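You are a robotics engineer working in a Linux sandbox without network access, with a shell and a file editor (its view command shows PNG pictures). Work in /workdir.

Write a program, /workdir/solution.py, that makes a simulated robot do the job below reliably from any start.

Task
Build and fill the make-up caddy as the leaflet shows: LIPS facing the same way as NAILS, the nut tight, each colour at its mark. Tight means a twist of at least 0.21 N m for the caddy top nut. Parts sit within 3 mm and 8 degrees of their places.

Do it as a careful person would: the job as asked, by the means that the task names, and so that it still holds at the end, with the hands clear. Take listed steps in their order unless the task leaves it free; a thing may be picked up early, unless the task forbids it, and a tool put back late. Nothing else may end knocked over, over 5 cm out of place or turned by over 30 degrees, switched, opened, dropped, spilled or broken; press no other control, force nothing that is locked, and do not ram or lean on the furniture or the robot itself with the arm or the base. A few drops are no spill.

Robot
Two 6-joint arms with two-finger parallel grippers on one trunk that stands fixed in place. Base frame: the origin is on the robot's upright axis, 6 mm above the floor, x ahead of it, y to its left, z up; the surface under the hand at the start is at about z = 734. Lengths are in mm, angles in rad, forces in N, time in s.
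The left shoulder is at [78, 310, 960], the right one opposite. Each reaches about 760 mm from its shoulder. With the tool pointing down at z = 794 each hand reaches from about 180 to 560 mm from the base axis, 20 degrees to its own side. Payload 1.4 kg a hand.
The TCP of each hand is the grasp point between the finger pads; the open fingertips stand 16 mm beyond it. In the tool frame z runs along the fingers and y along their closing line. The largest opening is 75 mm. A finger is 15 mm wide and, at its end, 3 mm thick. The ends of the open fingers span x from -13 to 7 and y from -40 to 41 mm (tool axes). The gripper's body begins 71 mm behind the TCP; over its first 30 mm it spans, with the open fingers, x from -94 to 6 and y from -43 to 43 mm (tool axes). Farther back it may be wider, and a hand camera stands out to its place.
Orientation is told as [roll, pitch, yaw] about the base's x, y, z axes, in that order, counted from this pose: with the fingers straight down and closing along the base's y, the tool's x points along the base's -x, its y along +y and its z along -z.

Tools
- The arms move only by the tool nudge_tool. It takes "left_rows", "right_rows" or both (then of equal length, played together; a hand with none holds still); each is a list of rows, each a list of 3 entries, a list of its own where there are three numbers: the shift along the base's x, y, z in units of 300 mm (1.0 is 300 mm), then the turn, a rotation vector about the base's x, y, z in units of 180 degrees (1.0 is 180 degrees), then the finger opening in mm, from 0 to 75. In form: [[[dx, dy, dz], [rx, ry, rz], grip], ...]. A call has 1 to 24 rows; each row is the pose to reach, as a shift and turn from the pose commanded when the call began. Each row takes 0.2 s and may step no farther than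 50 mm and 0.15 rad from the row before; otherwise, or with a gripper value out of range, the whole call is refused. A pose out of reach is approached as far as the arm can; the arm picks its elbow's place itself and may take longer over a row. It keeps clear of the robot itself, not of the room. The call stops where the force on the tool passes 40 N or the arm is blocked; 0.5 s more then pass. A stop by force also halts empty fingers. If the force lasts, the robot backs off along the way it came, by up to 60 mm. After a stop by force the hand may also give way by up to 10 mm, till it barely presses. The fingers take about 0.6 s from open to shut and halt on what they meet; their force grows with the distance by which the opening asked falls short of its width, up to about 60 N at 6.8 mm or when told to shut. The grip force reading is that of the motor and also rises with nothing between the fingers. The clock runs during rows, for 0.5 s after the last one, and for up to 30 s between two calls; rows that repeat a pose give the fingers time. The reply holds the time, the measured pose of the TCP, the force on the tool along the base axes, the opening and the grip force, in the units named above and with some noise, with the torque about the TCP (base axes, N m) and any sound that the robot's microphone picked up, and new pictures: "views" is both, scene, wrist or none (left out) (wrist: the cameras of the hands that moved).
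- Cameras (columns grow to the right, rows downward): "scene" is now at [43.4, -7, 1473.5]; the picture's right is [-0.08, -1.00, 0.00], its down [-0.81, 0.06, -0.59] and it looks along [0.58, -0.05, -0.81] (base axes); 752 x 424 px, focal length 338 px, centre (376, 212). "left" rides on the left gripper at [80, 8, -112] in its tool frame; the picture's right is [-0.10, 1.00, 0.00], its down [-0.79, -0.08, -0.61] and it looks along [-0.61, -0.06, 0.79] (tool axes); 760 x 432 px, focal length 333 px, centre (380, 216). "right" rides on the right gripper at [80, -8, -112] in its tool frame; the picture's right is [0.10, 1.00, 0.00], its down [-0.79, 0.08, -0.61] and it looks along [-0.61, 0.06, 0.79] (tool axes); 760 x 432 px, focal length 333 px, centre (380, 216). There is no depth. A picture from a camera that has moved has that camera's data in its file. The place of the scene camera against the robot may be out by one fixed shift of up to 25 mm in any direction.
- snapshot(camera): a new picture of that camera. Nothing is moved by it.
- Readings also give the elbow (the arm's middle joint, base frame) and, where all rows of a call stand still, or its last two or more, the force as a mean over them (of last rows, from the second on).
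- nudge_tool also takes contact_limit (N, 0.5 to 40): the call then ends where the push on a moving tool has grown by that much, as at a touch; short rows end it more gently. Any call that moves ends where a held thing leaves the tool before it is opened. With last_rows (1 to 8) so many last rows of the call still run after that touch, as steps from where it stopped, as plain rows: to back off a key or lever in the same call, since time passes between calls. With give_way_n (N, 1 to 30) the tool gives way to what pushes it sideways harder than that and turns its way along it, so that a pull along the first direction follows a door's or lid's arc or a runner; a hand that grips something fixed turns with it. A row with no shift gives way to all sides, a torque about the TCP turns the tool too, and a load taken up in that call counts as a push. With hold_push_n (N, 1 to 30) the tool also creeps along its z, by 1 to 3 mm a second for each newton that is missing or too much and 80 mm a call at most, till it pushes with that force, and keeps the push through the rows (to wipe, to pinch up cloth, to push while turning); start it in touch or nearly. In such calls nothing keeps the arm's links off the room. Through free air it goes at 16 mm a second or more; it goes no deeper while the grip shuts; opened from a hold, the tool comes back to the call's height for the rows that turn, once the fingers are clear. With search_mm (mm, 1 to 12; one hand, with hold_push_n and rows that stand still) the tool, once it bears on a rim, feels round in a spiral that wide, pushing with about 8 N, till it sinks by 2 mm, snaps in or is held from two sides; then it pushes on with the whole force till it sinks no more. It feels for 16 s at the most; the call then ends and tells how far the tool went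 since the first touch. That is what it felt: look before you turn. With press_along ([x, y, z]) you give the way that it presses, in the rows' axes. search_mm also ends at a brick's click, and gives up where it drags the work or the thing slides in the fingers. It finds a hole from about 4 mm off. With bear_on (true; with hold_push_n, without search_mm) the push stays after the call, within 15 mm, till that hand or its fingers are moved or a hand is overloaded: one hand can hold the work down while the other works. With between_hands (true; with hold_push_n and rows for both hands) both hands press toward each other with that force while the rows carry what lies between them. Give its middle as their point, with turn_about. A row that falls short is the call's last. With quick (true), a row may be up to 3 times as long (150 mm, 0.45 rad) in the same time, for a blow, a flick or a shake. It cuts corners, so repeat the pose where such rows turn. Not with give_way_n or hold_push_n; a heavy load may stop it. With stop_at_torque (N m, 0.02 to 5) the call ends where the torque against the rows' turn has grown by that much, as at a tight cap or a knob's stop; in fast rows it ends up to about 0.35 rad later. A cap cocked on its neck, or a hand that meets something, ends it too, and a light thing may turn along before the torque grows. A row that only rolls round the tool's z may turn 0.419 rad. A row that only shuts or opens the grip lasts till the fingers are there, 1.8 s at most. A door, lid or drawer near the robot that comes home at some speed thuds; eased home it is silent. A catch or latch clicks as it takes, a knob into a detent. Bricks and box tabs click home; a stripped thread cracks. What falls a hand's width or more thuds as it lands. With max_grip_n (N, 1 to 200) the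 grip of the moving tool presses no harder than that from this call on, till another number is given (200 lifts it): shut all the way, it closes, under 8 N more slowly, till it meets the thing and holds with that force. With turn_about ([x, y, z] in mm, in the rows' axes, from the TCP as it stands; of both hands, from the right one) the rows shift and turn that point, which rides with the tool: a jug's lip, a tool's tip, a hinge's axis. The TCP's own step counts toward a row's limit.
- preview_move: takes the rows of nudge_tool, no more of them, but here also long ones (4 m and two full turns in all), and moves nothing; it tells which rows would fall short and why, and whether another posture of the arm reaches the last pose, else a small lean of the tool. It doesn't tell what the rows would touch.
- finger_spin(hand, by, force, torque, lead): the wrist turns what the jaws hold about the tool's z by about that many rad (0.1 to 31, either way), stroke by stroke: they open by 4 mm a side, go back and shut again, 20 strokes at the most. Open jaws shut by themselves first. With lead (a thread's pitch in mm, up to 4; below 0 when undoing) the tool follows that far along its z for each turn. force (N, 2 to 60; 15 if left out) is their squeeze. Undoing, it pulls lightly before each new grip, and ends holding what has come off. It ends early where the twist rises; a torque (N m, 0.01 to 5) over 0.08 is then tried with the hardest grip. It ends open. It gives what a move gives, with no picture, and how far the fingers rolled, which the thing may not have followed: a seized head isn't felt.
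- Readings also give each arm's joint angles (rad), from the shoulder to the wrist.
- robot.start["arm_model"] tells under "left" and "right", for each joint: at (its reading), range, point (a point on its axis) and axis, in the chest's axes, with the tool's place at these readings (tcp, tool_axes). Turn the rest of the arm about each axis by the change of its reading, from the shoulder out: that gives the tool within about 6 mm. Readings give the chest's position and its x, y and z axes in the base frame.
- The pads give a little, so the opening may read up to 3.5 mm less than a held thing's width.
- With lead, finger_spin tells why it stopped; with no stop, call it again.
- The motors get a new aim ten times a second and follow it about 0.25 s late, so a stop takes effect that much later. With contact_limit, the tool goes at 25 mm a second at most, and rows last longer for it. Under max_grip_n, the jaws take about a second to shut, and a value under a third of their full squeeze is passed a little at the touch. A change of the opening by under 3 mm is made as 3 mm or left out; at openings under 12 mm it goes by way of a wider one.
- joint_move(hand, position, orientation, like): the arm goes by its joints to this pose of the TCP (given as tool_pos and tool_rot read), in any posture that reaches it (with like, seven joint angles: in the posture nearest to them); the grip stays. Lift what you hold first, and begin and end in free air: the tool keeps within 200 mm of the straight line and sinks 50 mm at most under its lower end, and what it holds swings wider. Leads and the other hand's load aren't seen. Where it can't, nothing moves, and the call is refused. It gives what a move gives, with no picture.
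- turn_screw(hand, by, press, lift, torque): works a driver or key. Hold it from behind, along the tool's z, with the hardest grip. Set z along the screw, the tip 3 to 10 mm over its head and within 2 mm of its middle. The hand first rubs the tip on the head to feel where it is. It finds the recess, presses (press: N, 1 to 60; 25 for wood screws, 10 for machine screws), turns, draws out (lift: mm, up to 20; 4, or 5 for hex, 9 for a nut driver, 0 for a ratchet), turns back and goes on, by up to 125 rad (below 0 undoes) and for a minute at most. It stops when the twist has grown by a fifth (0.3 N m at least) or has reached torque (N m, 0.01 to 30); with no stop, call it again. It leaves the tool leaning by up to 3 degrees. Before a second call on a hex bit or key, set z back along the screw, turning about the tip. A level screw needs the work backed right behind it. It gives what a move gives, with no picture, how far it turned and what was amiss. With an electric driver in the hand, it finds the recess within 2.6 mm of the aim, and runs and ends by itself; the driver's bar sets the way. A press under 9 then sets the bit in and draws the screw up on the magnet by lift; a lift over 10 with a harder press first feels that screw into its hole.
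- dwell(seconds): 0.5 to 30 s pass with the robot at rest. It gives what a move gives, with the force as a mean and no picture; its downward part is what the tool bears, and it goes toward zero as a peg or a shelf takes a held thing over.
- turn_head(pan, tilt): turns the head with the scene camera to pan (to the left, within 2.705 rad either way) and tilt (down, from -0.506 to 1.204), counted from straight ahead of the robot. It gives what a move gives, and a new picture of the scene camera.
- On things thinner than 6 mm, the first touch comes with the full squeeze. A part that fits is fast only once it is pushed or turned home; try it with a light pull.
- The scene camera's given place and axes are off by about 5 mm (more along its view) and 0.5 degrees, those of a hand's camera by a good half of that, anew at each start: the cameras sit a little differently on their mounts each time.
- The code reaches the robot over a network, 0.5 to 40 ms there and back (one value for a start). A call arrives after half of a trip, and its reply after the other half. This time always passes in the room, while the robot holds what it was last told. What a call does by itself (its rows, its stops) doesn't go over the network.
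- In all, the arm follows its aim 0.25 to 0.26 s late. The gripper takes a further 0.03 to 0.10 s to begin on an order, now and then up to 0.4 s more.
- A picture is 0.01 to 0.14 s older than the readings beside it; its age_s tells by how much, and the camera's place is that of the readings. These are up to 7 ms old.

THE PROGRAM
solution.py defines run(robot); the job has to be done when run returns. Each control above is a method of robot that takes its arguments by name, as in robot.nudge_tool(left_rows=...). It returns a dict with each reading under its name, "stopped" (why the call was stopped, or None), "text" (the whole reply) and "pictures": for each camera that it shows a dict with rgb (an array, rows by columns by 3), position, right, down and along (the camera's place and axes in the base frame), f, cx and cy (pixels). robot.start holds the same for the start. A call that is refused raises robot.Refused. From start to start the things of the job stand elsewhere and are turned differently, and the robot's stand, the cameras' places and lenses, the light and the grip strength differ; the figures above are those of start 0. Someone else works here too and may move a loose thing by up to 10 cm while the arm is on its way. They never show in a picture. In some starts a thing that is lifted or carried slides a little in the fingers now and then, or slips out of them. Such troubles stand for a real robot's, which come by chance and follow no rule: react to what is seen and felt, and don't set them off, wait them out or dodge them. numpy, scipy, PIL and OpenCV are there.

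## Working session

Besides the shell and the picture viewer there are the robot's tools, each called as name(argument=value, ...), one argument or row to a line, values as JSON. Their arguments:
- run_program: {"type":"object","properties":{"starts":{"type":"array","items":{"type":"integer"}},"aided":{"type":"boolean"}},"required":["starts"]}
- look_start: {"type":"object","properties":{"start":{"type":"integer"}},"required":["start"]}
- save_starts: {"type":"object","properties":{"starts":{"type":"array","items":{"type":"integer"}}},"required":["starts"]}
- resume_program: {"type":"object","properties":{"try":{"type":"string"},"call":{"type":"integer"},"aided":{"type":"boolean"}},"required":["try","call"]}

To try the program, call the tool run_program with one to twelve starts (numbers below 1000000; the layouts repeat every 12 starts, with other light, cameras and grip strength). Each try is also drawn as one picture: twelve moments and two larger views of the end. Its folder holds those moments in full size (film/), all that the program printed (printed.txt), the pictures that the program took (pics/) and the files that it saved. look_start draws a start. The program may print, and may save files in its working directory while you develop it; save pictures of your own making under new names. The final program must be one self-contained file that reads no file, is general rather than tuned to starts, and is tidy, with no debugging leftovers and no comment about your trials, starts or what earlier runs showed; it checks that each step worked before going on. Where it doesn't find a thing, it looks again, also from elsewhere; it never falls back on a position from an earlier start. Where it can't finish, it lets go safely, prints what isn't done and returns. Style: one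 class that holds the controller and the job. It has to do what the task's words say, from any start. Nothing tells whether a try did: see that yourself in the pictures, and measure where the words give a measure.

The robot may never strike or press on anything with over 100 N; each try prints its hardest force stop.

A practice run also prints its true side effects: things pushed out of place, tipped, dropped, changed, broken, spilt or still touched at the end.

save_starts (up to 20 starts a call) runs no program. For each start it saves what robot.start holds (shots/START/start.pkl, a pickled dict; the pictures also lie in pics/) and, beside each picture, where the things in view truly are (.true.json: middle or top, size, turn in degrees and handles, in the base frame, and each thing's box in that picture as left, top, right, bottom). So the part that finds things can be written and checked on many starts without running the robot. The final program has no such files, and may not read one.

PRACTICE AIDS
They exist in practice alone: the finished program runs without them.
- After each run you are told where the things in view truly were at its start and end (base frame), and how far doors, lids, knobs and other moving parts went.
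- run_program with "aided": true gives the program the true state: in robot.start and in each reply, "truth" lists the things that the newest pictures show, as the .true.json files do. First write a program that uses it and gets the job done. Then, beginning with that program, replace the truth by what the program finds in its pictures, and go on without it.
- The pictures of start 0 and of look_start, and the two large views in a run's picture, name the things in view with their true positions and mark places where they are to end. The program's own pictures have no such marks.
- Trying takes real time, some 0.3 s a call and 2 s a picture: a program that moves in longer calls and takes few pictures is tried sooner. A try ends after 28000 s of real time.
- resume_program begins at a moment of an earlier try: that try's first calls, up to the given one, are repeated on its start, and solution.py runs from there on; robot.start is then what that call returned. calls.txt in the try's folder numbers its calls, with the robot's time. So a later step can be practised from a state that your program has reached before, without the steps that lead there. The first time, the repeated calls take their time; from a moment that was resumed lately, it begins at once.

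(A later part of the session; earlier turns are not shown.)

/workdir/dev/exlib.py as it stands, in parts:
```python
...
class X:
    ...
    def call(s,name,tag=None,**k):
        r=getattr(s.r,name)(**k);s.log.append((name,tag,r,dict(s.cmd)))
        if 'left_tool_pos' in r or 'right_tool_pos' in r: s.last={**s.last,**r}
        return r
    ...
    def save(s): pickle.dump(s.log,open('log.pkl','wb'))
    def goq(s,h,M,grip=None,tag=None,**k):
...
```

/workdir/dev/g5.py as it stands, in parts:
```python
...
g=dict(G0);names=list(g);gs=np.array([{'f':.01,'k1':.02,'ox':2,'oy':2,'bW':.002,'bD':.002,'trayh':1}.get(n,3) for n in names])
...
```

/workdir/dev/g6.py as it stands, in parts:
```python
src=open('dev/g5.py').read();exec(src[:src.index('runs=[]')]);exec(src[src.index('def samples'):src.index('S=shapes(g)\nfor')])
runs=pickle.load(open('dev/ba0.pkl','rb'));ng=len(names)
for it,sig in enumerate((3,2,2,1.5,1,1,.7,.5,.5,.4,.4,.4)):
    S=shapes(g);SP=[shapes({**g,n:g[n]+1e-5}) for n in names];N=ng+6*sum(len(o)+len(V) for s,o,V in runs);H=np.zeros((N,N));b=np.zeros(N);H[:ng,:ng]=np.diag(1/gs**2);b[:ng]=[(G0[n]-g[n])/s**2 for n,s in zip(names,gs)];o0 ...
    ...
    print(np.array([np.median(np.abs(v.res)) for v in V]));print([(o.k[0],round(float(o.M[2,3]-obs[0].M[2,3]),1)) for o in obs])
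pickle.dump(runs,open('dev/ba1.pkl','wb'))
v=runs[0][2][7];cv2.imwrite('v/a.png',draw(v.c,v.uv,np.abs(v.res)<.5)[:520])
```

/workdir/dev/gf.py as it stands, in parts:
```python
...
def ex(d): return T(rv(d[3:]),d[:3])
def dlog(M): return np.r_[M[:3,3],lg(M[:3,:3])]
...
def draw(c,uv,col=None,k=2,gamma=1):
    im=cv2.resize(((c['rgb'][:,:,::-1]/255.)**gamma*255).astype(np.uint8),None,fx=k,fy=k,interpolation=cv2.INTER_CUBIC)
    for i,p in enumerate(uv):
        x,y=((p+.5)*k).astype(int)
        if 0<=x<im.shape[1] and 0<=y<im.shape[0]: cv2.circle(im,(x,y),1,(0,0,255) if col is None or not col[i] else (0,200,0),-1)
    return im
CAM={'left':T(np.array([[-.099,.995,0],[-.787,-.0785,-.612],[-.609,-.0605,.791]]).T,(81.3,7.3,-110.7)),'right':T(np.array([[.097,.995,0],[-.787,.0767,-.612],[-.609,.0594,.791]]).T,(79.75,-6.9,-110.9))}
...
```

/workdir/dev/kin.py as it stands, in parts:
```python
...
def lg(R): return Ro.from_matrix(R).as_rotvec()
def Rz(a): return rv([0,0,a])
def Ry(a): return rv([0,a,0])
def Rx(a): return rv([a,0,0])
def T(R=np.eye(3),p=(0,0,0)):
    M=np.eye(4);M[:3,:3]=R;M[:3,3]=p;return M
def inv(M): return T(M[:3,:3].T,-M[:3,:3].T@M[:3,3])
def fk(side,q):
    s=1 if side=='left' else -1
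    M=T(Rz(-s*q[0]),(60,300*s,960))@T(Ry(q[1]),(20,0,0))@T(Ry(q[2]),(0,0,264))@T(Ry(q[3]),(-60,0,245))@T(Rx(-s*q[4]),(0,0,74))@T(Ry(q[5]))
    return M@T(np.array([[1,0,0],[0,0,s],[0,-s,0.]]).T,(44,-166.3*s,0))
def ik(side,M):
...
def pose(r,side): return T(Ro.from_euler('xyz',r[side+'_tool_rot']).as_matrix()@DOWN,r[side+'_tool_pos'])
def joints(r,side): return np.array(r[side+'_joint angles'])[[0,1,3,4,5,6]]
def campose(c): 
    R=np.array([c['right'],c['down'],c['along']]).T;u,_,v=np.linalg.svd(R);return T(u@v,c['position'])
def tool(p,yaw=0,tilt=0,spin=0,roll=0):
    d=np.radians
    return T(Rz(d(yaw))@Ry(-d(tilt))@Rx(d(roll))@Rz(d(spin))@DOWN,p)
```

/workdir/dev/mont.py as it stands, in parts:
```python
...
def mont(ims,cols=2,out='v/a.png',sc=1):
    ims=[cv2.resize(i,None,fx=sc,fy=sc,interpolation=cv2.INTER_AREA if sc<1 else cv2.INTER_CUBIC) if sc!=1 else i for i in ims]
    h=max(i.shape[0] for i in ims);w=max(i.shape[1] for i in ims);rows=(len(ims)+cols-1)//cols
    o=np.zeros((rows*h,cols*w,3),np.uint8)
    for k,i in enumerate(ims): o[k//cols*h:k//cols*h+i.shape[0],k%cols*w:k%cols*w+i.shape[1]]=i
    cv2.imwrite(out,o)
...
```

View /workdir/v/a.png

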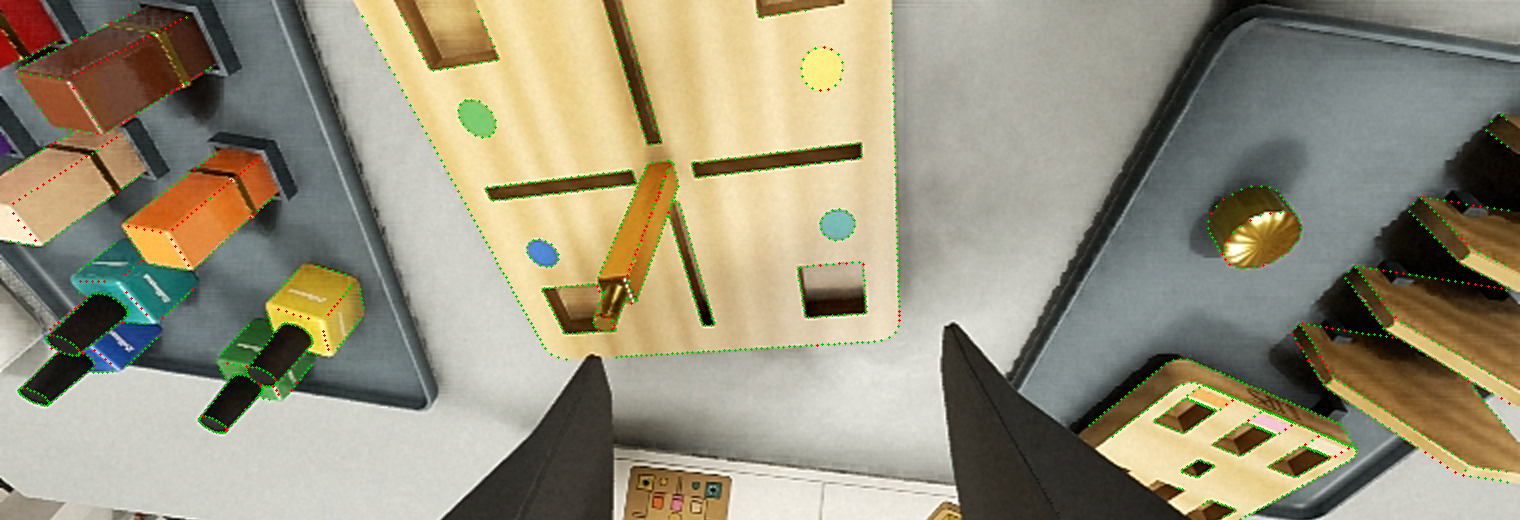

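```bash
cd /workdir; python3 - <<'E'
import re
s=open('dev/g6.py').read()
s=s.replace("runs=pickle.load(open('dev/ba0.pkl','rb'));ng=len(names)","""runs=pickle.load(open('dev/ba1.pkl','rb'));ng=len(names)
G0.update(bH=22,pw=31.3,sw=6.6,dx=33.6,dy=73.5,postw=12,posth=106,tw=20.7,th=12.5,md=5.5,my=45,dvz=40,vH=38,nH=25,vb=1.5);g.update(G0);gs[names.index('vb')]=.02
for s,obs,V in runs:
    V[:]=[v for v in V if np.median(np.abs(v.res))<.3]
    for v in V: v.C[2,3]+=2.24
    for o in obs[1:]: o.M[2,3]=o.M0[2,3]=obs[0].M[2,3]+(18 if o.k=='tier' else 6)
""").replace("open('dev/ba1.pkl','wb')","open('dev/ba2.pkl','wb')").replace("(3,2,2,1.5,1,1,.7,.5,.5,.4,.4,.4)","(2,1.5,1,1,.7,.7,.5,.5,.4,.4,.4,.4)")
s=s[:s.index("v=runs[0][2][7]")]+"""
v=runs[0][2][7];u=runs[0][2][6];w=runs[0][2][1]
mont([draw(v.c,v.uv,np.abs(v.res)<.5,3)[150:660,:600],draw(u.c,u.uv,np.abs(u.res)<.5,3)[100:610,:900]],2)
"""
open('dev/g7.py','w').write(s)
E
python3 dev/g7.py | grep -v '^ *\[*0\.'
```

```text
{'bH': 19.71, 'bR': 11.79, 'px': 70.01, 'py': 68.01, 'pw': 31.29, 's0': 13.62, 's1': 86.41, 'sw': 6.55, 'dx': 33.63, 'dy': 73.5, 'dr': 7.98, 'postw': 11.06, 'posth': 103.27, 'studr': 3.84, 'studh': 120.96, 'tR': 8.52, 'tx': 39.99, 'ty': 28.99, 'tw': 20.63, 'th': 12.21, 'my': 43.58, 'mw': 21.54, 'md': 8.51, 'tW': 120.52, 'tD': 100.37, 'tH': 17.33, 'dvx': -3.01, 'dvz': 38.94, 'dvL': 70.89, 'dvH': 83.65, 'dvT': 5.96, 'vH': 39.06, 'vb': 1.52, 'vr0': 8.2, 'vr1': 6.97, 'vW': 29.15, 'vT': 73.29, 'lb': 1.85, 'lW': 20.08, 'lT': 72.01, 'nr': 13.82, 'nH': 20.88, 'nb': 0.84, 'trayh': 6.0, 'f': -0.001, 'k1': -0.0001, 'ox': -0.02, 'oy': -0.2, 'bW': 210.0, 'bD': 200.0}
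[('b', 0.0), ('d', 4.8), ('d', 4.8), ('d', 4.8), ('d', 4.8), ('v', 4.4), ('v', 4.8), ('v', 4.4), ('v', 4.4), ('t', 16.2), ('l', 6.2), ('l', 6.0), ('l', 6.2), ('l', 6.1), ('l', 5.8), ('l', 5.7), ('n', 7.3)]
[('b', 0.0), ('d', 4.7), ('d', 4.9), ('d', 5.0), ('d', 4.8), ('v', 4.3), ('v', 4.7), ('v', 4.3), ('v', 4.4), ('t', 16.2), ('l', 6.2), ('l', 5.9), ('l', 6.2), ('l', 5.8), ('l', 5.4), ('l', 5.8), ('n', 7.5)]
[('b', 0.0), ('d', 4.6), ('d', 4.5), ('d', 4.5), ('d', 4.4), ('v', 4.5), ('v', 4.9), ('v', 4.4), ('v', 4.5), ('t', 16.0), ('l', 6.4), ('l', 6.0), ('l', 6.3), ('l', 6.1), ('l', 5.7), ('l', 6.1), ('n', 7.2)]
```

View /workdir/v/a.png

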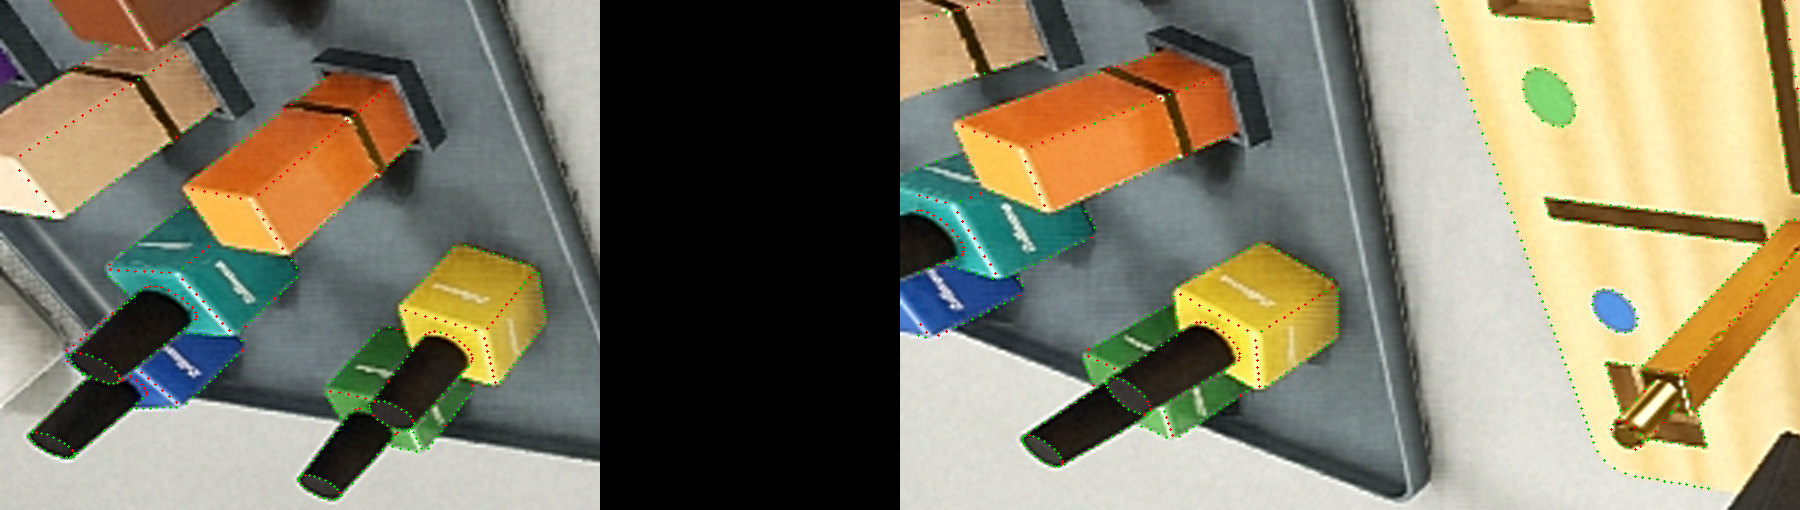

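```bash
cd /workdir; cat > dev/g8.py <<'E'
from sh import *
from scipy.optimize import least_squares
mounts=pickle.load(open('dev/mounts.pkl','rb'));runs=pickle.load(open('dev/ba2.pkl','rb'))
D=[]
for s,obs,V in runs:
    for h in CAM:
        vs=[v for v in V if v.h==h]
        D.append(NS(s=s,h=h,B=obs[0].M,m=mounts[s,h],q=np.array([ik(h,pose(v.r,h)) for v in vs]),qc=np.array([ik(h,campose(v.c)@inv(CAM[h])) for v in vs]),qj=np.array([joints(v.r,h) for v in vs]),cmd=np.array([ik(h,v.cmd) for v in vs]),C=[T(p=(0,0,2.5))@v.C for v in vs],H=[v.H for v in vs],F=np.array([v.r[h+'_contact_force']+v.r[h+'_ft_torque'] for v in vs])))
pickle.dump(D,open('dev/arm.pkl','wb'))
for d in D[:2]:
    qt=np.array([ik(d.h,C@inv(CAM[d.h]@ex(d.m))) for C in d.C])
    print(np.c_[d.q,(qt-d.q)*1e3,(d.q-d.cmd)*1e3].round(1))
print(np.std(np.vstack([d.q-d.qj for d in D]),0)*1e3,np.std(np.vstack([d.qc-d.qj for d in D]),0)*1e3)
E
python3 dev/g8.py
```

```text
[[  0.4   0.2   2.    0.5   1.2  -1.8 -10.4  -4.1   6.5   6.1 -14.1 -41.1  -5.    6.8  -9.2  13.5  10.7   3.8]
 [  0.4   0.6   1.2   1.3   1.7   0.9  -6.2  -1.3   1.7  -3.9 -18.1 -38.8   2.2 -10.2   8.4  -6.8  -7.3  -7.6]
 [  1.    0.6   1.3   1.4   2.   -1.1  -4.6  -0.6  20.6 -14.4  -7.9 -27.4  -4.8  14.   -2.9 -12.  -11.9   7.1]
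 [  0.3   0.6   1.1   1.1   1.2  -0.7  -3.8   6.8 -11.7  12.6 -12.7 -39.    1.5 -10.4   2.4   9.2  13.1  -8.3]
 [  0.1   0.5   1.5   1.    1.1   0.6  -7.3   4.4  -6.7   6.3 -17.9 -42.2   5.1  16.7  -8.2   9.7   8.9  -1. ]
 [  0.6   0.6   1.2   1.4   1.6  -1.5  -6.9  -3.4   9.9  -5.3 -13.1 -32.3  -4.6 -12.   10.5 -10.7  -9.7   6.2]
 [  0.4   0.4   1.6   0.9   1.5   0.9  -7.   -1.2   4.1  -0.3 -15.  -42.5   3.1  16.5 -12.3  13.9  11.2  -7.6]
 [  0.5   0.5   1.2   1.1   1.6   0.8 -10.1  -1.9   6.   -1.6 -17.5 -38.7  -5.2  -6.4   2.8  -1.1 -10.9   0.6]
 [  0.4   0.6   1.2   1.3   1.4   1.6  -6.7  -1.3   3.3  -0.2 -14.1 -39.7   3.6  -7.2  -2.1   3.3  13.6  -7.5]
 [  0.2   0.8   0.8   1.2   0.9  -1.8  -3.6  11.6 -24.1  24.7 -15.5 -40.9   2.5 -13.9   6.4   3.6   9.1   6.2]
 [  0.5   0.6   1.1   1.2   1.3   0.1  -8.6   6.8  -7.2  10.  -12.2 -39.9  -4.2  17.3 -10.3  11.   -9.3  -6.3]
 [  0.9   0.6   1.2   1.2   1.6  -0.2  -5.6  -0.8  12.3  -3.2  -9.  -35.7  -3.1 -14.6  -0.9 -10.2 -11.7   3.3]
 [  0.5   0.7   1.1   1.    1.4   1.4  -5.9  -0.    3.1   3.6 -14.1 -42.7   3.8 -16.   14.4   4.6  13.1  -3.5]
 [  0.8   0.2   1.7   0.6   2.   -1.   -4.5  -1.9  12.3  -4.1 -14.2 -39.8  -2.3  15.3  -7.6   8.6  -6.3   8.4]
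 [  0.6   0.6   1.2   1.    1.8  -0.5  -1.2  -2.8   8.5  -1.3 -14.4 -38.6   4.3 -10.4   7.1 -11.4  14.3  -3.3]
 [  0.8   0.7   1.1   1.3   1.7  -0.7  -6.   -0.9  10.8  -2.4  -9.9 -35.4  -3.5 -10.2   9.8 -13.5  10.8   5.3]
 [  0.6   0.3   1.6   0.8   1.6  -0.8  -2.2  -0.3   4.4   3.1 -11.2 -37.5   2.7  16.8  -3.7  -5.9  15.5   6.9]
 [  0.4   0.8   0.8   1.4   1.6   0.6  -4.9   3.9  -5.2   2.7 -15.8 -38.9   3.2 -12.1   2.9  -4.2   2.   -4.7]
 [  0.6   0.8   0.8   1.2   2.1   0.1  -8.2   1.9   1.2   0.4 -17.  -38.6  -3.7  -7.7  -9.1  12.4  -9.1  11.7]
 [  0.5   0.    2.    0.5   1.5  -0.7  -4.1  -1.4   3.8   4.9 -17.  -40.9   2.   10.9  -2.6   3.8   8.4   4.4]
 [  0.4   1.    0.7   1.1   1.5   1.7  -4.9  -0.    3.1   1.5 -16.5 -42.5   2.4 -15.3   4.8  -3.4  -9.7  -4.2]
 [  0.4   0.5   1.4   1.1   1.5   0.7  -6.4   1.1   0.5   0.2 -14.8 -40.1   4.4  22.8 -19.2   4.3   9.7   6.1]]
[[   0.6    0.6    1.2    1.3    1.3   -1.1   33.   -74.   111.8 -125.7   25.9   26.4    1.2  -16.6   15.3    8.1   13.5   16.6]
 [   0.8    0.5    1.2    1.2    1.7   -0.7   41.9  -50.3   72.   -90.7   29.4   29.1   -3.2   17.8    5.6    3.8  -11.7   -7.2]
 [   0.3    0.6    1.2    1.2    1.1   -1.6   27.6  -92.   133.8 -136.4   24.4   18.5    4.   -23.8    5.1    2.3   15.9    9.9]
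 [   0.8    0.8    0.8    1.3    1.6   -0.3   37.6  -63.1  110.7 -118.9   26.2   26.5   -5.4  -20.4   23.2  -20.1  -10.9  -12.7]
 [   0.6    0.6    1.3    1.1    1.6    1.7   36.8  -67.5  100.9 -108.1   27.3   21.1    2.6   14.7    2.8    0.6    4.8  -10.4]
 [   0.2    0.5    1.5    1.2    1.     1.7   23.   -85.7  120.1 -134.3   19.2   14.4    3.5   21.6   -6.9  -18.8   11.7    0.2]
 [   0.5    0.7    1.1    1.3    1.6    1.3   30.2  -81.7  128.3 -126.2   21.7   18.1    1.9   20.1  -10.     8.8    9.4  -10. ]
 [   1.     0.9    0.7    1.4    1.9    0.6   37.8  -49.5   92.9 -100.6   25.7   31.5   -2.8   -9.9    0.4    0.3  -12.2   11.1]
 [   0.5    0.5    1.4    1.     1.4    1.6   34.1  -72.9  101.3 -111.4   32.1   19.2    3.    12.7    2.   -11.7   11.8    6.4]
 [   0.6    0.4    1.5    0.5    1.5   -1.    34.   -65.4   85.6  -95.    40.8   12.3   -4.    18.2   -7.6   12.5  -11.8    9.3]
 [   0.6    0.4    1.4    1.2    1.8    1.    38.5  -55.9   71.2  -84.1   25.2   28.7   -5.5   11.8   15.2  -13.1  -12.3  -10.1]
 [   1.     0.5    1.4    1.2    2.2    1.5   45.2  -26.7   39.5  -53.8   19.7   48.4   -5.   -15.6   10.   -14.9   -9.9  -16. ]
 [   0.7    0.6    1.2    0.8    1.4    0.9   36.9  -64.6   98.  -111.8   40.2   14.5    1.9  -13.6    8.2   12.1    6.7    3.1]
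 [   0.6    0.6    1.2    1.     1.3    0.    38.2  -69.1  103.2 -120.1   35.8   21.9    3.8   -6.7   -6.8    0.6   10.3    8.6]
 [   0.7    0.3    1.7    0.3    1.6    1.1   39.1  -53.3   66.1  -86.9   45.5    9.7   -7.3   14.6   -9.8   14.9  -10.4  -12.2]
 [   0.2    0.7    1.2    1.3    1.4    0.7   18.   -94.1  142.5 -135.5   18.5    7.     1.1  -13.5   14.   -10.1   12.1    4.1]
 [   0.8    0.9    0.8    1.4    1.7   -0.5   38.9  -70.3  125.8 -126.2   25.6   27.5    1.6  -16.     9.3   -6.8   10.6    9.6]
 [   0.8    0.4    1.5    1.1    1.9   -1.9   49.9  -41.5   56.9  -72.7   27.4   42.6   -1.3   19.7  -13.9   14.8   -7.2    9.6]]
[0.65 1.04 1.7  1.31 0.86 0.89] [0.67 1.31 2.09 1.47 1.09 1.11]
```

```bash
cd /workdir; cat > dev/g9.py <<'E'
from sh import *
from scipy.optimize import least_squares
runs=pickle.load(open('dev/ba2.pkl','rb'));D=pickle.load(open('dev/arm.pkl','rb'))
L=pickle.load(open('runs/003_start2/log.pkl','rb'));rs=[r for n,t,r,c in L if n=='dwell'][3:20]
for k in('right_tool_pos','right_tool_rot','right_joint angles','right_elbow','right_contact_force','right_ft_torque'): print(k,np.std([r[k] for r in rs],0)*1e3)
def bestq(r,h):
    def f(q):
        M=fk(h,q);P=pose(r,h);s=1 if h=='left' else -1
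        el=Rz(-s*q[0])@([20,0,0]+Ry(q[1])@[0,0,264])+[60,300*s,960]
        return np.r_[(q-joints(r,h))/.0006,(M[:3,3]-P[:3,3])/.1,lg(M[:3,:3]@P[:3,:3].T)/.001,(el-r[h+'_elbow'])/.1]
    return least_squares(f,joints(r,h)).x
i=0
for s,obs,V in runs:
    for h in CAM: D[i].q=np.array([bestq(v.r,h) for v in V if v.h==h]);i+=1
pickle.dump(D,open('dev/arm.pkl','wb'))
def frames(h,q):
    s=1 if h=='left' else -1;F=[T(Rz(-s*q[0]),(60,300*s,960))]
    for M in(T(Ry(q[1]),(20,0,0)),T(Ry(q[2]),(0,0,264)),T(Ry(q[3]),(-60,0,245)),T(Rx(-s*q[4]),(0,0,74)),T(Ry(q[5]))):F.append(F[-1]@M)
    F=np.array(F);ax=np.array([-s*F[0,:3,2],F[1,:3,1],F[2,:3,1],F[3,:3,1],-s*F[4,:3,0],F[5,:3,1]]);return F[:,:3,3],ax
def grav(h,q):
    p,ax=frames(h,q);M=fk(h,q);ms=[(1,1.5,(p[1]+p[2])/2),(2,1.0,(p[2]+p[3])/2),(3,.47,(p[3]+p[4])/2),(4,.4,p[4]),(5,.7,p[4]+M[:3,2]*70+M[:3,0]*10)]
    return np.array([sum(np.cross(c-p[j],[0,0,-9.81*m])@ax[j] for k,m,c in ms if k>=j)/1e3 for j in range(6)])
S=dict(off=[.04]*6,base=[3,3,3,.01,.01,.01],tool=[2,2,2,.02,.02,.02],grav=[0,.003,.003,.02,.02,.02],lash=[.005]*6,scale=[.02]*6,lashg=[0,0,0,.005,.005,0],sin=[.02]*6,cos=[.02]*6,sin2=[.01]*6,cos2=[.01]*6,b0=[1,1,.5,0,0,.008],t0=[.4,.4,.4,.002,.002,.002])
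def model(d,i,p):
    q=d.q[i];g=d.g[i];z=np.zeros(6);G=lambda k:p.get(k,z)
    return d.B@ex(G('b0'))@inv(d.B)@T(p=(60,300 if d.h=='left' else -300,920))@ex(G('base'))@T(p=(-60,-300 if d.h=='left' else 300,-920))@fk(d.h,q+G('off')+G('grav')*g+G('lash')*np.tanh((q-d.cmd[i])/.003)+G('scale')*(q-d.q.mean(0))+G('lashg')*np.tanh(g/.05)+G('sin')*np.sin(q)+G('cos')*np.cos(q)+G('sin2')*np.sin(2*q)+G('cos2')*np.cos(2*q))@ex(G('tool'))@CAM[d.h]@ex(d.m+G('t0'))
if __name__=='__main__':
  for d in D: d.g=np.array([grav(d.h,q) for q in d.q])
  for ks in sys.argv[1:]:
    show=ks.endswith('!');ks=ks.strip('!').split(',')+['b0','t0'];print(ks);out=[]
    for d in D:
        un=lambda x:{k:x[6*i:6*i+6]*S[k] for i,k in enumerate(ks)}
        res=lambda x:np.array([dlog(CAM[d.h]@inv(model(d,i,un(x)))@d.C[i]@inv(CAM[d.h])) for i in range(len(d.q))])
        x=least_squares(lambda x:np.r_[x,(res(x)/[.3,.3,.3,.0015,.0015,.0015]).ravel()],np.zeros(6*len(ks)),max_nfev=4).x
        out.append(res(x).std(0)*[1,1,1,1e3,1e3,1e3])
        if show: print('  ',*[f'{k} {v*([1,1,1,1e3,1e3,1e3] if k in("base","tool") else 1e3)}' for k,v in un(x).items() if k[-1]!='0'])
    print(*out)
E
python3 dev/g9.py off off,grav off,grav,base,tool off,grav,lash,lashg off,grav,sin,cos off,grav,lash,lashg,sin,cos,base,tool
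```

```text
right_tool_pos [ 0.   32.22  0.  ]
right_tool_rot [0. 0. 0.]
right_joint angles [0. 0. 0. 0. 0. 0. 0.]
right_elbow [0. 0. 0.]
right_contact_force [489.83 529.28 321.33]
right_ft_torque [18.   21.48 21.93]
['off', 'b0', 't0']
[0.72 0.81 0.93 2.4  2.22 3.53] [1.89 1.85 1.76 5.51 3.06 3.43] [2.06 1.16 1.16 2.62 2.66 3.02] [1.28 0.82 1.2  3.25 2.45 3.2 ] [1.89 1.65 1.   2.99 1.82 3.38] [0.9  0.9  0.8  3.02 2.6  2.69]
['off', 'grav', 'b0', 't0']
[0.76 0.72 0.87 1.88 2.57 3.29] [1.59 1.62 0.96 6.   3.67 3.24] [1.86 1.12 1.16 3.06 3.42 2.74] [1.09 0.73 0.79 3.38 2.65 2.76] [1.65 1.32 0.62 2.59 3.11 3.06] [0.91 0.8  0.8  2.29 2.51 2.28]
['off', 'grav', 'base', 'tool', 'b0', 't0']
[0.58 0.59 0.33 1.22 1.37 2.29] [0.64 0.49 0.21 1.09 1.17 2.13] [1.41 1.25 0.77 1.81 2.3  2.41] [0.66 0.48 0.35 1.38 1.32 2.24] [0.77 0.62 0.31 1.35 1.51 2.84] [0.73 0.65 0.4  1.55 1.6  1.85]
['off', 'grav', 'lash', 'lashg', 'b0', 't0']
[0.45 0.4  0.8  2.09 2.16 2.06] [1.48 1.56 0.97 5.71 3.35 3.57] [1.2  0.98 0.83 2.51 3.   2.26] [0.89 0.74 0.77 3.38 2.46 2.28] [1.51 1.22 0.65 2.73 3.71 2.16] [0.55 0.37 0.63 1.86 2.03 2.12]
['off', 'grav', 'sin', 'cos', 'b0', 't0']
[0.7  0.68 0.8  1.54 2.57 2.87] [0.88 0.69 0.71 4.79 2.88 4.82] [1.31 0.83 0.89 2.09 2.32 4.07] [0.8  0.55 0.75 3.19 2.62 2.76] [0.9  0.75 0.61 2.54 3.22 4.61] [0.8  0.64 0.72 2.01 2.46 2.41]
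['off', 'grav', 'lash', 'lashg', 'sin', 'cos', 'base', 'tool', 'b0', 't0']
[0.21 0.18 0.12 0.85 0.71 0.54] [0.42 0.34 0.17 0.85 0.81 0.97] [0.72 0.86 0.44 1.12 1.31 1.51] [0.34 0.25 0.18 0.91 0.81 1.25] [0.3  0.24 0.21 0.69 0.64 0.91] [0.37 0.24 0.27 1.18 1.14 0.89]
```

```bash
cd /workdir; sed -i 's/base=\[3,3,3,.01,.01,.01\]/base=[3,3,3,.03,.03,.001]/; /^for k in(.right_tool_pos/d' dev/g9.py; python3 dev/g9.py 'off,grav,lash,base,tool!' off,lash,base,tool off,grav,lash,base off,grav,lash,tool 'off,grav,lash,base,tool,scale!' | sed 's/  */ /g'
```

```text
['off', 'grav', 'lash', 'base', 'tool', 'b0', 't0']
 off [ -5.6 4.83 13.42 -3.5 -23.04 -24.56] grav [-0. 0.65 -0.6 8.05 14.3 2.32] lash [3.02 0.65 0.43 0.47 1.27 0.53] base [ 1.71 0.84 -1.41 1.11 -20.28 0. ] tool [-0.67 0.23 -0.4 0.7 1.47 5.11]
 off [ 15.33 -7.36 12.83 -83.66 8.62 -8.55] grav [-0. 0.91 -0.18 4.4 13.99 2.3 ] lash [3.02 0.39 0.08 0.54 2.01 1.13] base [-12.64 -3.8 0.6 -2.64 -13.43 0.01] tool [-0.42 -0.01 -0.28 -0.63 0.24 -2.09]
 off [-33.27 -5.28 -26.07 87.51 -53.66 12.41] grav [-0. 0.82 1.17 9.41 3.61 -6.64] lash [3.92 1.43 1.79 1.99 1.92 0.88] base [ 8.27 -2.29 -6.83 2.13 -4.57 0.02] tool [-1.57 -0.52 1.73 0.32 -1.81 -0.8 ]
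 off [ 4.43 -0.01 6.74 -52.13 -8.9 -59.08] grav [ 0. 0.69 -0.31 7.31 14.14 23.63] lash [2.37 0.62 0.15 0.34 0.94 0.77] base [ -8.19 -1.3 0.71 -1.2 -14.02 0. ] tool [ -0.39 -0.65 -0.22 0.08 1.41 -11.88]
 off [ 4.28 -0.23 -9. -51.17 -12.53 5.76] grav [ 0. 0.65 -0.19 6.81 18.58 3.16] lash [3.27 0.43 0.21 0.6 1.09 1. ] base [-11.11 4.32 -1.39 -0.87 -7.46 -0. ] tool [-0.7 -0.11 -0.12 0.88 1.32 -0.95]
 off [-11.87 7.43 -4.16 46.36 -3.58 6.74] grav [ 0. 0.57 0.8 6.26 20.95 9.96] lash [ 3.26 0.6 -0.39 0.31 0.65 0.49] base [ 6.57 2.19 -1.57 -0.52 -12.92 -0.01] tool [-0.65 -0.02 0.4 -0.1 1.06 1.77]
[0.26 0.23 0.14 1.11 0.87 0.62] [0.44 0.37 0.16 0.95 0.9 1.07] [0.8 1.04 0.56 1.51 1.55 1.28] [0.36 0.27 0.18 1.01 0.85 1.34] [0.33 0.25 0.21 0.98 0.93 0.85] [0.37 0.27 0.26 1.11 1.29 1. ]
['off', 'lash', 'base', 'tool', 'b0', 't0']
[0.31 0.27 0.28 2.03 1.05 0.89] [0.43 0.4 0.31 1.77 0.91 1.18] [0.78 1.06 0.68 1.93 1.62 1.46] [0.43 0.34 0.24 1.51 1.34 1.7 ] [0.33 0.32 0.28 1.86 1.24 1.07] [0.43 0.38 0.34 2. 1.4 1.35]
['off', 'grav', 'lash', 'base', 'b0', 't0']
[0.26 0.23 0.13 1.14 0.88 0.62] [0.44 0.39 0.15 1. 0.96 1.11] [0.9 1.02 0.59 1.91 1.73 1.59] [0.36 0.27 0.18 1. 0.85 1.34] [0.32 0.25 0.21 0.99 0.93 0.85] [0.37 0.27 0.26 1.1 1.3 1. ]
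['off', 'grav', 'lash', 'tool', 'b0', 't0']
[0.5 0.39 0.81 1.98 2.33 2.13] [1.5 1.62 0.94 5.95 3.39 3.46] [0.94 1.02 0.74 2.32 2.57 2.14] [0.88 0.74 0.73 3.12 2.4 2.26] [1.44 1.18 0.6 2.43 2.89 1.72] [0.55 0.34 0.62 1.72 2.11 2.08]
['off', 'grav', 'lash', 'base', 'tool', 'scale', 'b0', 't0']
 off [ -5.54 0.05 20.39 -8.15 -22.97 -24.51] grav [-0. 1.16 -1.27 11.92 20.55 4.66] lash [3.1 0.66 0.37 0.52 1.33 0.69] base [ 1.73 0.83 -0.57 0.84 -20.5 0. ] tool [-0.61 0.22 -0.38 0.83 1.72 5.16] scale [ 0.6 -4.37 -0.17 4.26 3.09 0.21]
 off [ 15.35 -5.85 15.1 -82.82 8.87 -8.57] grav [ 0. 0.59 -0.21 0.41 5.16 -0.16] lash [3.06 0.38 0.02 0.44 2. 0.79] base [-12.42 -3.61 0.54 -2.55 -13.32 0.01] tool [-0.5 -0. -0.18 -0.7 -0.22 -2.11] scale [ 1.28 -1.33 -4.56 -6.75 -4.19 -0.56]
 off [-32.69 28.91 -33.76 72.2 -54.66 12.61] grav [-0. -0.85 2.81 20.91 8.87 -2.89] lash [3.56 1.27 1.96 2.5 2.06 1.14] base [ 7.36 -1.47 -3.68 -1.48 -11.45 0.02] tool [-1.55 -0.35 1.19 -0.13 -1.85 -1.58] scale [-8.65 8.78 3.65 16.11 -2.44 0.94]
 off [ 4.48 9.99 1.53 -54.71 -9.06 -58.86] grav [ 0. -0.12 0.76 8.83 3.71 14.46] lash [2.34 0.59 0.12 0.34 0.86 0.55] base [ -8.47 -1.49 1.6 -0.98 -14.61 0. ] tool [ -0.45 -0.64 -0.07 0.04 0.88 -11.88] scale [-0.99 5.06 0.51 2.98 -5.71 -0.6 ]
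 off [ 4.18 -6.2 -2.91 -51.09 -12.71 5.65] grav [-0. 0.9 -0.64 3.87 27.96 4.04] lash [3.36 0.49 0.16 0.38 1.12 0.95] base [-10.54 3.94 -1.88 -0.85 -7.26 -0. ] tool [-0.66 -0.13 -0.26 0.92 1.8 -0.86] scale [ 1.63 -3.7 -3.96 -5.18 4.75 -0.13]
 off [-11.86 10.65 -4.15 44.29 -3.81 6.75] grav [ 0. 0.19 1.34 6.43 16.05 10.34] lash [ 3.28 0.57 -0.45 0.26 0.67 0.38] base [ 6.68 2.29 -1.04 -0.46 -13.12 -0.01] tool [-0.69 -0.02 0.54 -0.14 0.79 1.78] scale [ 0.79 1.22 -1.48 0.03 -2.38 -0.08]
[0.26 0.21 0.13 1.07 0.81 0.55] [0.43 0.34 0.18 0.96 0.91 1.08] [0.76 0.98 0.57 1.39 1.52 1.51] [0.35 0.26 0.17 0.95 0.87 1.32] [0.32 0.25 0.2 0.84 0.87 0.91] [0.36 0.27 0.27 1.13 1.27 0.95]
```

```bash
cd /workdir
cat > dev/e5.py <<'E'
def run(robot):
    x=X(robot)
    try:
        for h,s in(('left',1),('right',-1)):
            x.goq(h,tool([420,100*s,920],-20*s,15));q0=ik(h,x.cmd[h])
            amp=np.array([.4,1,1,1,1,1])*.0025*[1,-1,1,1,1,1]
            for k in list(range(0,16))+list(range(16,-16,-1))+list(range(-16,12)):
                x.goq(h,fk(h,q0+amp*k),tag='hy'+h)
            x.call('dwell','hy'+h,seconds=5)
            x.goq(h,tool([250,400*s,1000]))
    finally: x.save()
E
cat dev/kin.py dev/exlib.py dev/e5.py > solution.py
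cat > dev/h1.py <<'E'
import sys;sys.argv=sys.argv[:1]
from g9 import *
def J(h,q):
    p,ax=frames(h,q);return np.r_[np.cross(ax,fk(h,q)[:3,3]-p).T/1e3,ax.T]
for d in D:
    t=np.array([J(d.h,q).T@F for q,F in zip(d.q,d.F)]);e=d.q-d.cmd;print((t*e).sum(0)/(e*e).sum(0))
for f in sorted(glob.glob('runs/006*')):
  L=pickle.load(open(f+'/log.pkl','rb'))
  for h in CAM:
    R=[(bestq(r,h),ik(h,c[h]),r) for n,t,r,c in L if t=='hy'+h];q=np.array([r[0] for r in R]);c=np.array([r[1] for r in R]);t=np.array([J(h,a).T@np.r_[r[h+'_contact_force'],r[h+'_ft_torque']] for a,_,r in R]);e=q-c
    print('K',(t*e).sum(0)/(e*e).sum(0),'dead',(e[44:49].mean(0)-e[-6:-1].mean(0))*500,'bias',(e[44:49].mean(0)+e[-6:-1].mean(0))*500)
for j in range(6): print(' '.join(f'{v:.1f}' for v in (q[10:,j]-c[0,j])*1e3))
E
```

```text
(no output)
```

run_program(
  starts=[1,4],
  aided=true,
)

```text
start 1: the program ran to its end; ended at 133 s after 158 calls; force stops 0; side effects: none; picture: runs/006_start1/film.png
truly, at the start (base frame, mm): caddy base middle [490.0, -249.0, 799.0], turned -79.0 degrees; caddy divider middle [450.0, 95.0, 785.0], turned -101.0 degrees; caddy divider middle [484.0, 88.0, 785.0], turned -101.0 degrees; caddy divider middle [519.0, 81.0, 785.0], turned -101.0 degrees; caddy divider middle [553.0, 75.0, 785.0], turned -101.0 degrees; teal nail varnish middle [446.0, -558.0, 780.0], turned -100.0 degrees; yellow nail varnish middle [478.0, -463.0, 780.0], turned -120.0 degrees; blue nail varnish middle [478.0, -621.0, 780.0], turned -93.0 degrees; green nail varnish middle [510.0, -527.0, 780.0], turned -113.0 degrees; caddy top tier middle [667.0, 134.0, 763.0], turned 110.0 degrees; beige square lipstick middle [383.0, -511.0, 780.0], turned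 -108.0 degrees; pink square lipstick middle [306.0, -553.0, 780.0], turned -108.0 degrees; orange square lipstick middle [404.0, -449.0, 780.0], turned -108.0 degrees; red square lipstick middle [326.0, -492.0, 780.0], turned -108.0 degrees; purple square lipstick middle [363.0, -572.0, 780.0], turned -108.0 degrees; brown square lipstick middle [347.0, -430.0, 780.0], turned -108.0 degrees
truly, at the end (base frame, mm): caddy base middle [490.0, -249.0, 799.0], turned -79.0 degrees; caddy divider middle [450.0, 95.0, 785.0], turned -101.0 degrees; caddy divider middle [484.0, 88.0, 785.0], turned -101.0 degrees; caddy divider middle [519.0, 81.0, 785.0], turned -101.0 degrees; caddy divider middle [553.0, 75.0, 785.0], turned -101.0 degrees; teal nail varnish middle [446.0, -558.0, 780.0], turned -100.0 degrees; yellow nail varnish middle [478.0, -463.0, 780.0], turned -120.0 degrees; blue nail varnish middle [478.0, -621.0, 780.0], turned -93.0 degrees; green nail varnish middle [510.0, -527.0, 780.0], turned -113.0 degrees; caddy top tier middle [667.0, 134.0, 763.0], turned 110.0 degrees; beige square lipstick middle [383.0, -511.0, 780.0], turned -108.0 degrees; pink square lipstick middle [306.0, -553.0, 780.0], turned -108.0 degrees; orange square lipstick middle [404.0, -449.0, 780.0], turned -108.0 degrees; red square lipstick middle [326.0, -492.0, 780.0], turned -108.0 degrees; purple square lipstick middle [363.0, -572.0, 780.0], turned -108.0 degrees; brown square lipstick middle [347.0, -430.0, 780.0], turned -108.0 degrees

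start 4: the program ran to its end; ended at 133 s after 158 calls; force stops 0; side effects: none; picture: runs/006_start4/film.png
truly, at the start (base frame, mm): caddy base middle [505.0, -37.0, 792.0], turned -107.0 degrees; caddy divider middle [407.0, 276.0, 779.0], turned -83.0 degrees; caddy divider middle [441.0, 280.0, 779.0], turned -83.0 degrees; caddy divider middle [476.0, 284.0, 779.0], turned -83.0 degrees; caddy divider middle [511.0, 288.0, 779.0], turned -83.0 degrees; teal nail varnish middle [632.0, -347.0, 773.0], turned -77.0 degrees; yellow nail varnish middle [623.0, -248.0, 773.0], turned -97.0 degrees; blue nail varnish middle [686.0, -392.0, 773.0], turned -70.0 degrees; green nail varnish middle [677.0, -293.0, 773.0], turned -90.0 degrees; caddy top tier middle [622.0, 367.0, 757.0], turned 28.0 degrees; beige square lipstick middle [555.0, -329.0, 773.0], turned -85.0 degrees; pink square lipstick middle [501.0, -399.0, 773.0], turned -85.0 degrees; orange square lipstick middle [549.0, -264.0, 773.0], turned -85.0 degrees; red square lipstick middle [495.0, -334.0, 773.0], turned -85.0 degrees; purple square lipstick middle [561.0, -394.0, 773.0], turned -85.0 degrees; brown square lipstick middle [489.0, -270.0, 773.0], turned -85.0 degrees
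truly, at the end (base frame, mm): caddy base middle [505.0, -37.0, 792.0], turned -107.0 degrees; caddy divider middle [407.0, 276.0, 779.0], turned -83.0 degrees; caddy divider middle [441.0, 280.0, 779.0], turned -83.0 degrees; caddy divider middle [476.0, 284.0, 779.0], turned -83.0 degrees; caddy divider middle [511.0, 288.0, 779.0], turned -83.0 degrees; teal nail varnish middle [632.0, -347.0, 773.0], turned -77.0 degrees; yellow nail varnish middle [623.0, -248.0, 773.0], turned -97.0 degrees; blue nail varnish middle [686.0, -392.0, 773.0], turned -70.0 degrees; green nail varnish middle [677.0, -293.0, 773.0], turned -90.0 degrees; caddy top tier middle [622.0, 367.0, 757.0], turned 28.0 degrees; beige square lipstick middle [555.0, -329.0, 773.0], turned -85.0 degrees; pink square lipstick middle [501.0, -399.0, 773.0], turned -85.0 degrees; orange square lipstick middle [549.0, -264.0, 773.0], turned -85.0 degrees; red square lipstick middle [495.0, -334.0, 773.0], turned -85.0 degrees; purple square lipstick middle [561.0, -394.0, 773.0], turned -85.0 degrees; brown square lipstick middle [489.0, -270.0, 773.0], turned -85.0 degrees
```

```bash
cd /workdir; python3 dev/h1.py
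```

```text
[ 40.8  -23.33  86.55 -33.9    2.71   4.34]
[ 21.32  -0.84  63.16 -22.03   0.8    1.54]
[ 29.69 -16.53  34.89 -37.68  -1.26  -1.86]
[ 28.53 -17.52  49.21 -10.06   1.19   3.31]
[ 14.49 -11.66  65.33 -20.33   3.76   5.51]
[-10.79  -8.43  34.36 -21.54   2.87   0.42]
K [ 24.16 -16.17  72.2   62.8   -2.11   2.96] dead [  5.02 -11.32   3.81   8.15  11.74   8.95] bias [ 1.42  4.31 -0.14  0.18  1.22  1.12]
K [ 17.14 -17.19  84.7   59.89  -1.03   2.12] dead [  5.04 -11.88   3.42   5.63  11.39   9.59] bias [ 0.69  4.69 -1.54  2.37 -0.66  0.75]
K [ 32.62 -14.07  96.32  65.22  -1.02   2.63] dead [  3.73 -12.02   7.45   8.71  11.45   6.26] bias [ 0.85  5.33 -1.92  0.94  1.46  1.03]
K [ 23.08 -17.71 116.26  60.51  -4.33   3.56] dead [  5.02 -13.04   6.31  10.03   9.3    8.42] bias [-2.17  2.83  1.36  1.49 -2.78 -0.84]
2.8 3.3 2.7 2.6 7.7 9.4 9.4 10.4 10.4 10.0 8.9 9.0 7.3 7.1 7.3 6.2 5.5 7.3 6.5 6.8 4.7 4.1 4.0 -0.0 1.3 1.3 -0.1 -3.3 -3.8 -3.6 -3.7 -5.8 -6.0 -6.1 -5.3 -12.7 -13.0 -12.4 -12.3 -12.2 -12.8 -11.6 -11.2 -12.0 -11.4 -8.8 -8.4 -7.8 -8.0 -8.3 -8.3 -7.3 -7.0 -7.3 -5.3 -4.8 -5.7 -5.0 -4.0 -2.2 -0.6 0.1 -0.5 1.3 3.5 4.6 4.6
-18.1 -17.9 -18.1 -18.9 -23.2 -23.7 -25.6 -25.4 -25.1 -25.1 -23.6 -23.4 -23.5 -23.3 -23.6 -23.3 -23.3 -22.1 -22.2 -17.2 -14.1 -14.4 -5.5 -6.5 -4.1 -4.1 3.1 2.8 4.0 7.1 12.2 13.1 16.9 17.6 23.0 24.1 24.0 24.6 28.1 27.9 27.7 28.1 28.8 26.2 27.9 26.8 26.8 26.7 25.9 26.0 26.1 23.3 22.6 20.6 16.4 14.5 11.9 7.5 2.9 -0.4 0.0 -4.1 -1.8 -3.0 -10.4 -13.8 -13.8
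17.8 26.0 26.1 27.2 33.4 34.3 34.9 35.2 34.4 34.4 33.1 33.1 33.1 29.6 29.7 29.9 21.5 18.1 18.3 13.4 11.3 11.1 0.9 2.3 1.5 2.4 -7.2 -6.9 -7.7 -10.6 -16.7 -17.4 -19.6 -19.1 -25.8 -27.6 -26.3 -27.6 -29.3 -28.7 -28.3 -28.6 -30.0 -27.5 -28.6 -27.5 -27.5 -26.0 -23.5 -16.3 -16.4 -10.4 -11.1 -10.2 -8.0 -6.6 0.1 3.8 9.6 11.2 11.5 14.3 12.3 13.6 22.2 25.4 25.4
19.0 24.9 25.2 25.3 30.6 30.7 29.9 30.0 30.5 30.4 30.9 30.7 30.8 31.8 25.3 25.2 25.6 24.3 18.5 19.4 19.7 16.8 18.6 9.8 9.0 5.6 6.7 0.3 0.3 -1.1 -1.4 -9.2 -10.4 -12.2 -11.3 -15.0 -30.5 -29.1 -31.5 -32.4 -34.1 -33.8 -29.8 -31.0 -30.4 -27.3 -27.3 -27.4 -24.7 -25.5 -24.0 -23.8 -18.8 -14.2 -14.6 -0.9 -1.6 -1.2 -1.5 3.6 9.6 8.9 10.0 11.9 19.6 19.3 19.3
13.0 16.5 15.2 15.2 23.4 28.8 27.8 29.2 29.2 27.4 26.9 26.8 23.0 23.3 23.0 20.4 20.7 21.9 18.5 20.4 8.0 7.9 8.0 -1.0 -0.2 -0.3 -1.2 -9.7 -9.8 -10.3 -9.9 -18.5 -20.0 -19.5 -19.4 -30.8 -30.5 -30.3 -31.4 -30.7 -31.3 -30.5 -30.3 -30.6 -30.1 -24.9 -25.1 -24.8 -23.7 -23.7 -18.7 -18.4 -14.6 -12.0 -11.8 -11.0 -11.4 -5.4 -4.0 1.6 4.5 4.9 4.2 6.9 18.2 17.9 17.9
15.2 20.2 20.0 19.9 25.3 32.0 31.8 32.2 32.2 32.0 31.8 31.9 27.2 27.1 27.4 23.1 23.3 23.3 13.3 13.1 11.0 6.3 6.2 1.0 1.1 -3.2 -4.5 -8.0 -8.1 -10.0 -10.1 -16.9 -19.8 -19.8 -19.7 -26.7 -28.9 -29.4 -32.5 -32.4 -32.4 -32.3 -32.7 -32.4 -32.8 -27.4 -27.2 -27.1 -26.9 -26.9 -19.0 -16.8 -14.6 -10.1 -8.2 -4.9 -5.0 -1.1 1.1 2.3 8.0 8.1 8.1 13.2 18.2 18.6 18.6
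```

```bash
cd /workdir
cat > dev/e6.py <<'E'
def run(robot):
    x=X(robot);rng=np.random.default_rng(0)
    a=np.array([.6,1,1,1,1,1])*.01
    pats={'step':[-4,-4,-4,0],'ramp':[-4,-4,-3,-2,-1,0],'ease':[-5,-5,-3.5,-2.2,-1.2,-.5,-.1,0],'slow':[-4,-4]+list(np.linspace(-4,0,14)),
      'dith':[(-1)**i*4*(1-i/16) for i in range(17)],'dith2':[(-1)**i*(3-2*i/22) for i in range(23)]+[0],'dith3':[(-1)**i*4*(1-i/8) for i in range(9)],'dith4':[(-1)**(i//2)*2.5*(1-i/24) for i in range(23)]+[0],'ret':[-4,-4,-3,-2,-1,0,1,1,0]}
    try:
        for h,s in(('left',1),('right',-1)):
            x.goq(h,tool([420,100*s,920],-20*s,15));q0=ik(h,x.cmd[h])
            for sg in(1,-1):
              for name,p in pats.items():
                E=[]
                for k in range(7):
                    q=q0+rng.normal(0,.006,6);A=x.cmd[h];P=[fk(h,q+a*v*[1,1,sg,1,1,1]) for v in p];x.cmd[h]=P[-1]
                    r=x.call('nudge_tool',name,**{h+'_rows':[[list((B[:3,3]-A[:3,3])/300),list(lg(B[:3,:3]@A[:3,:3].T)/np.pi),75] for B in P]},quick=True)
                    E.append(np.r_[(joints(r,h)-q)*1e3,pose(r,h)[:3,3]-P[-1][:3,3]])
                print(h[0],sg,name,*np.mean(E,0)[:6].round(0).astype(int),'|',*np.std(E,0).round(1))
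            x.goq(h,tool([250,400*s,1000]))
    finally: x.save()
E
cat dev/kin.py dev/exlib.py dev/e6.py > solution.py
```

```text
(no output)
```

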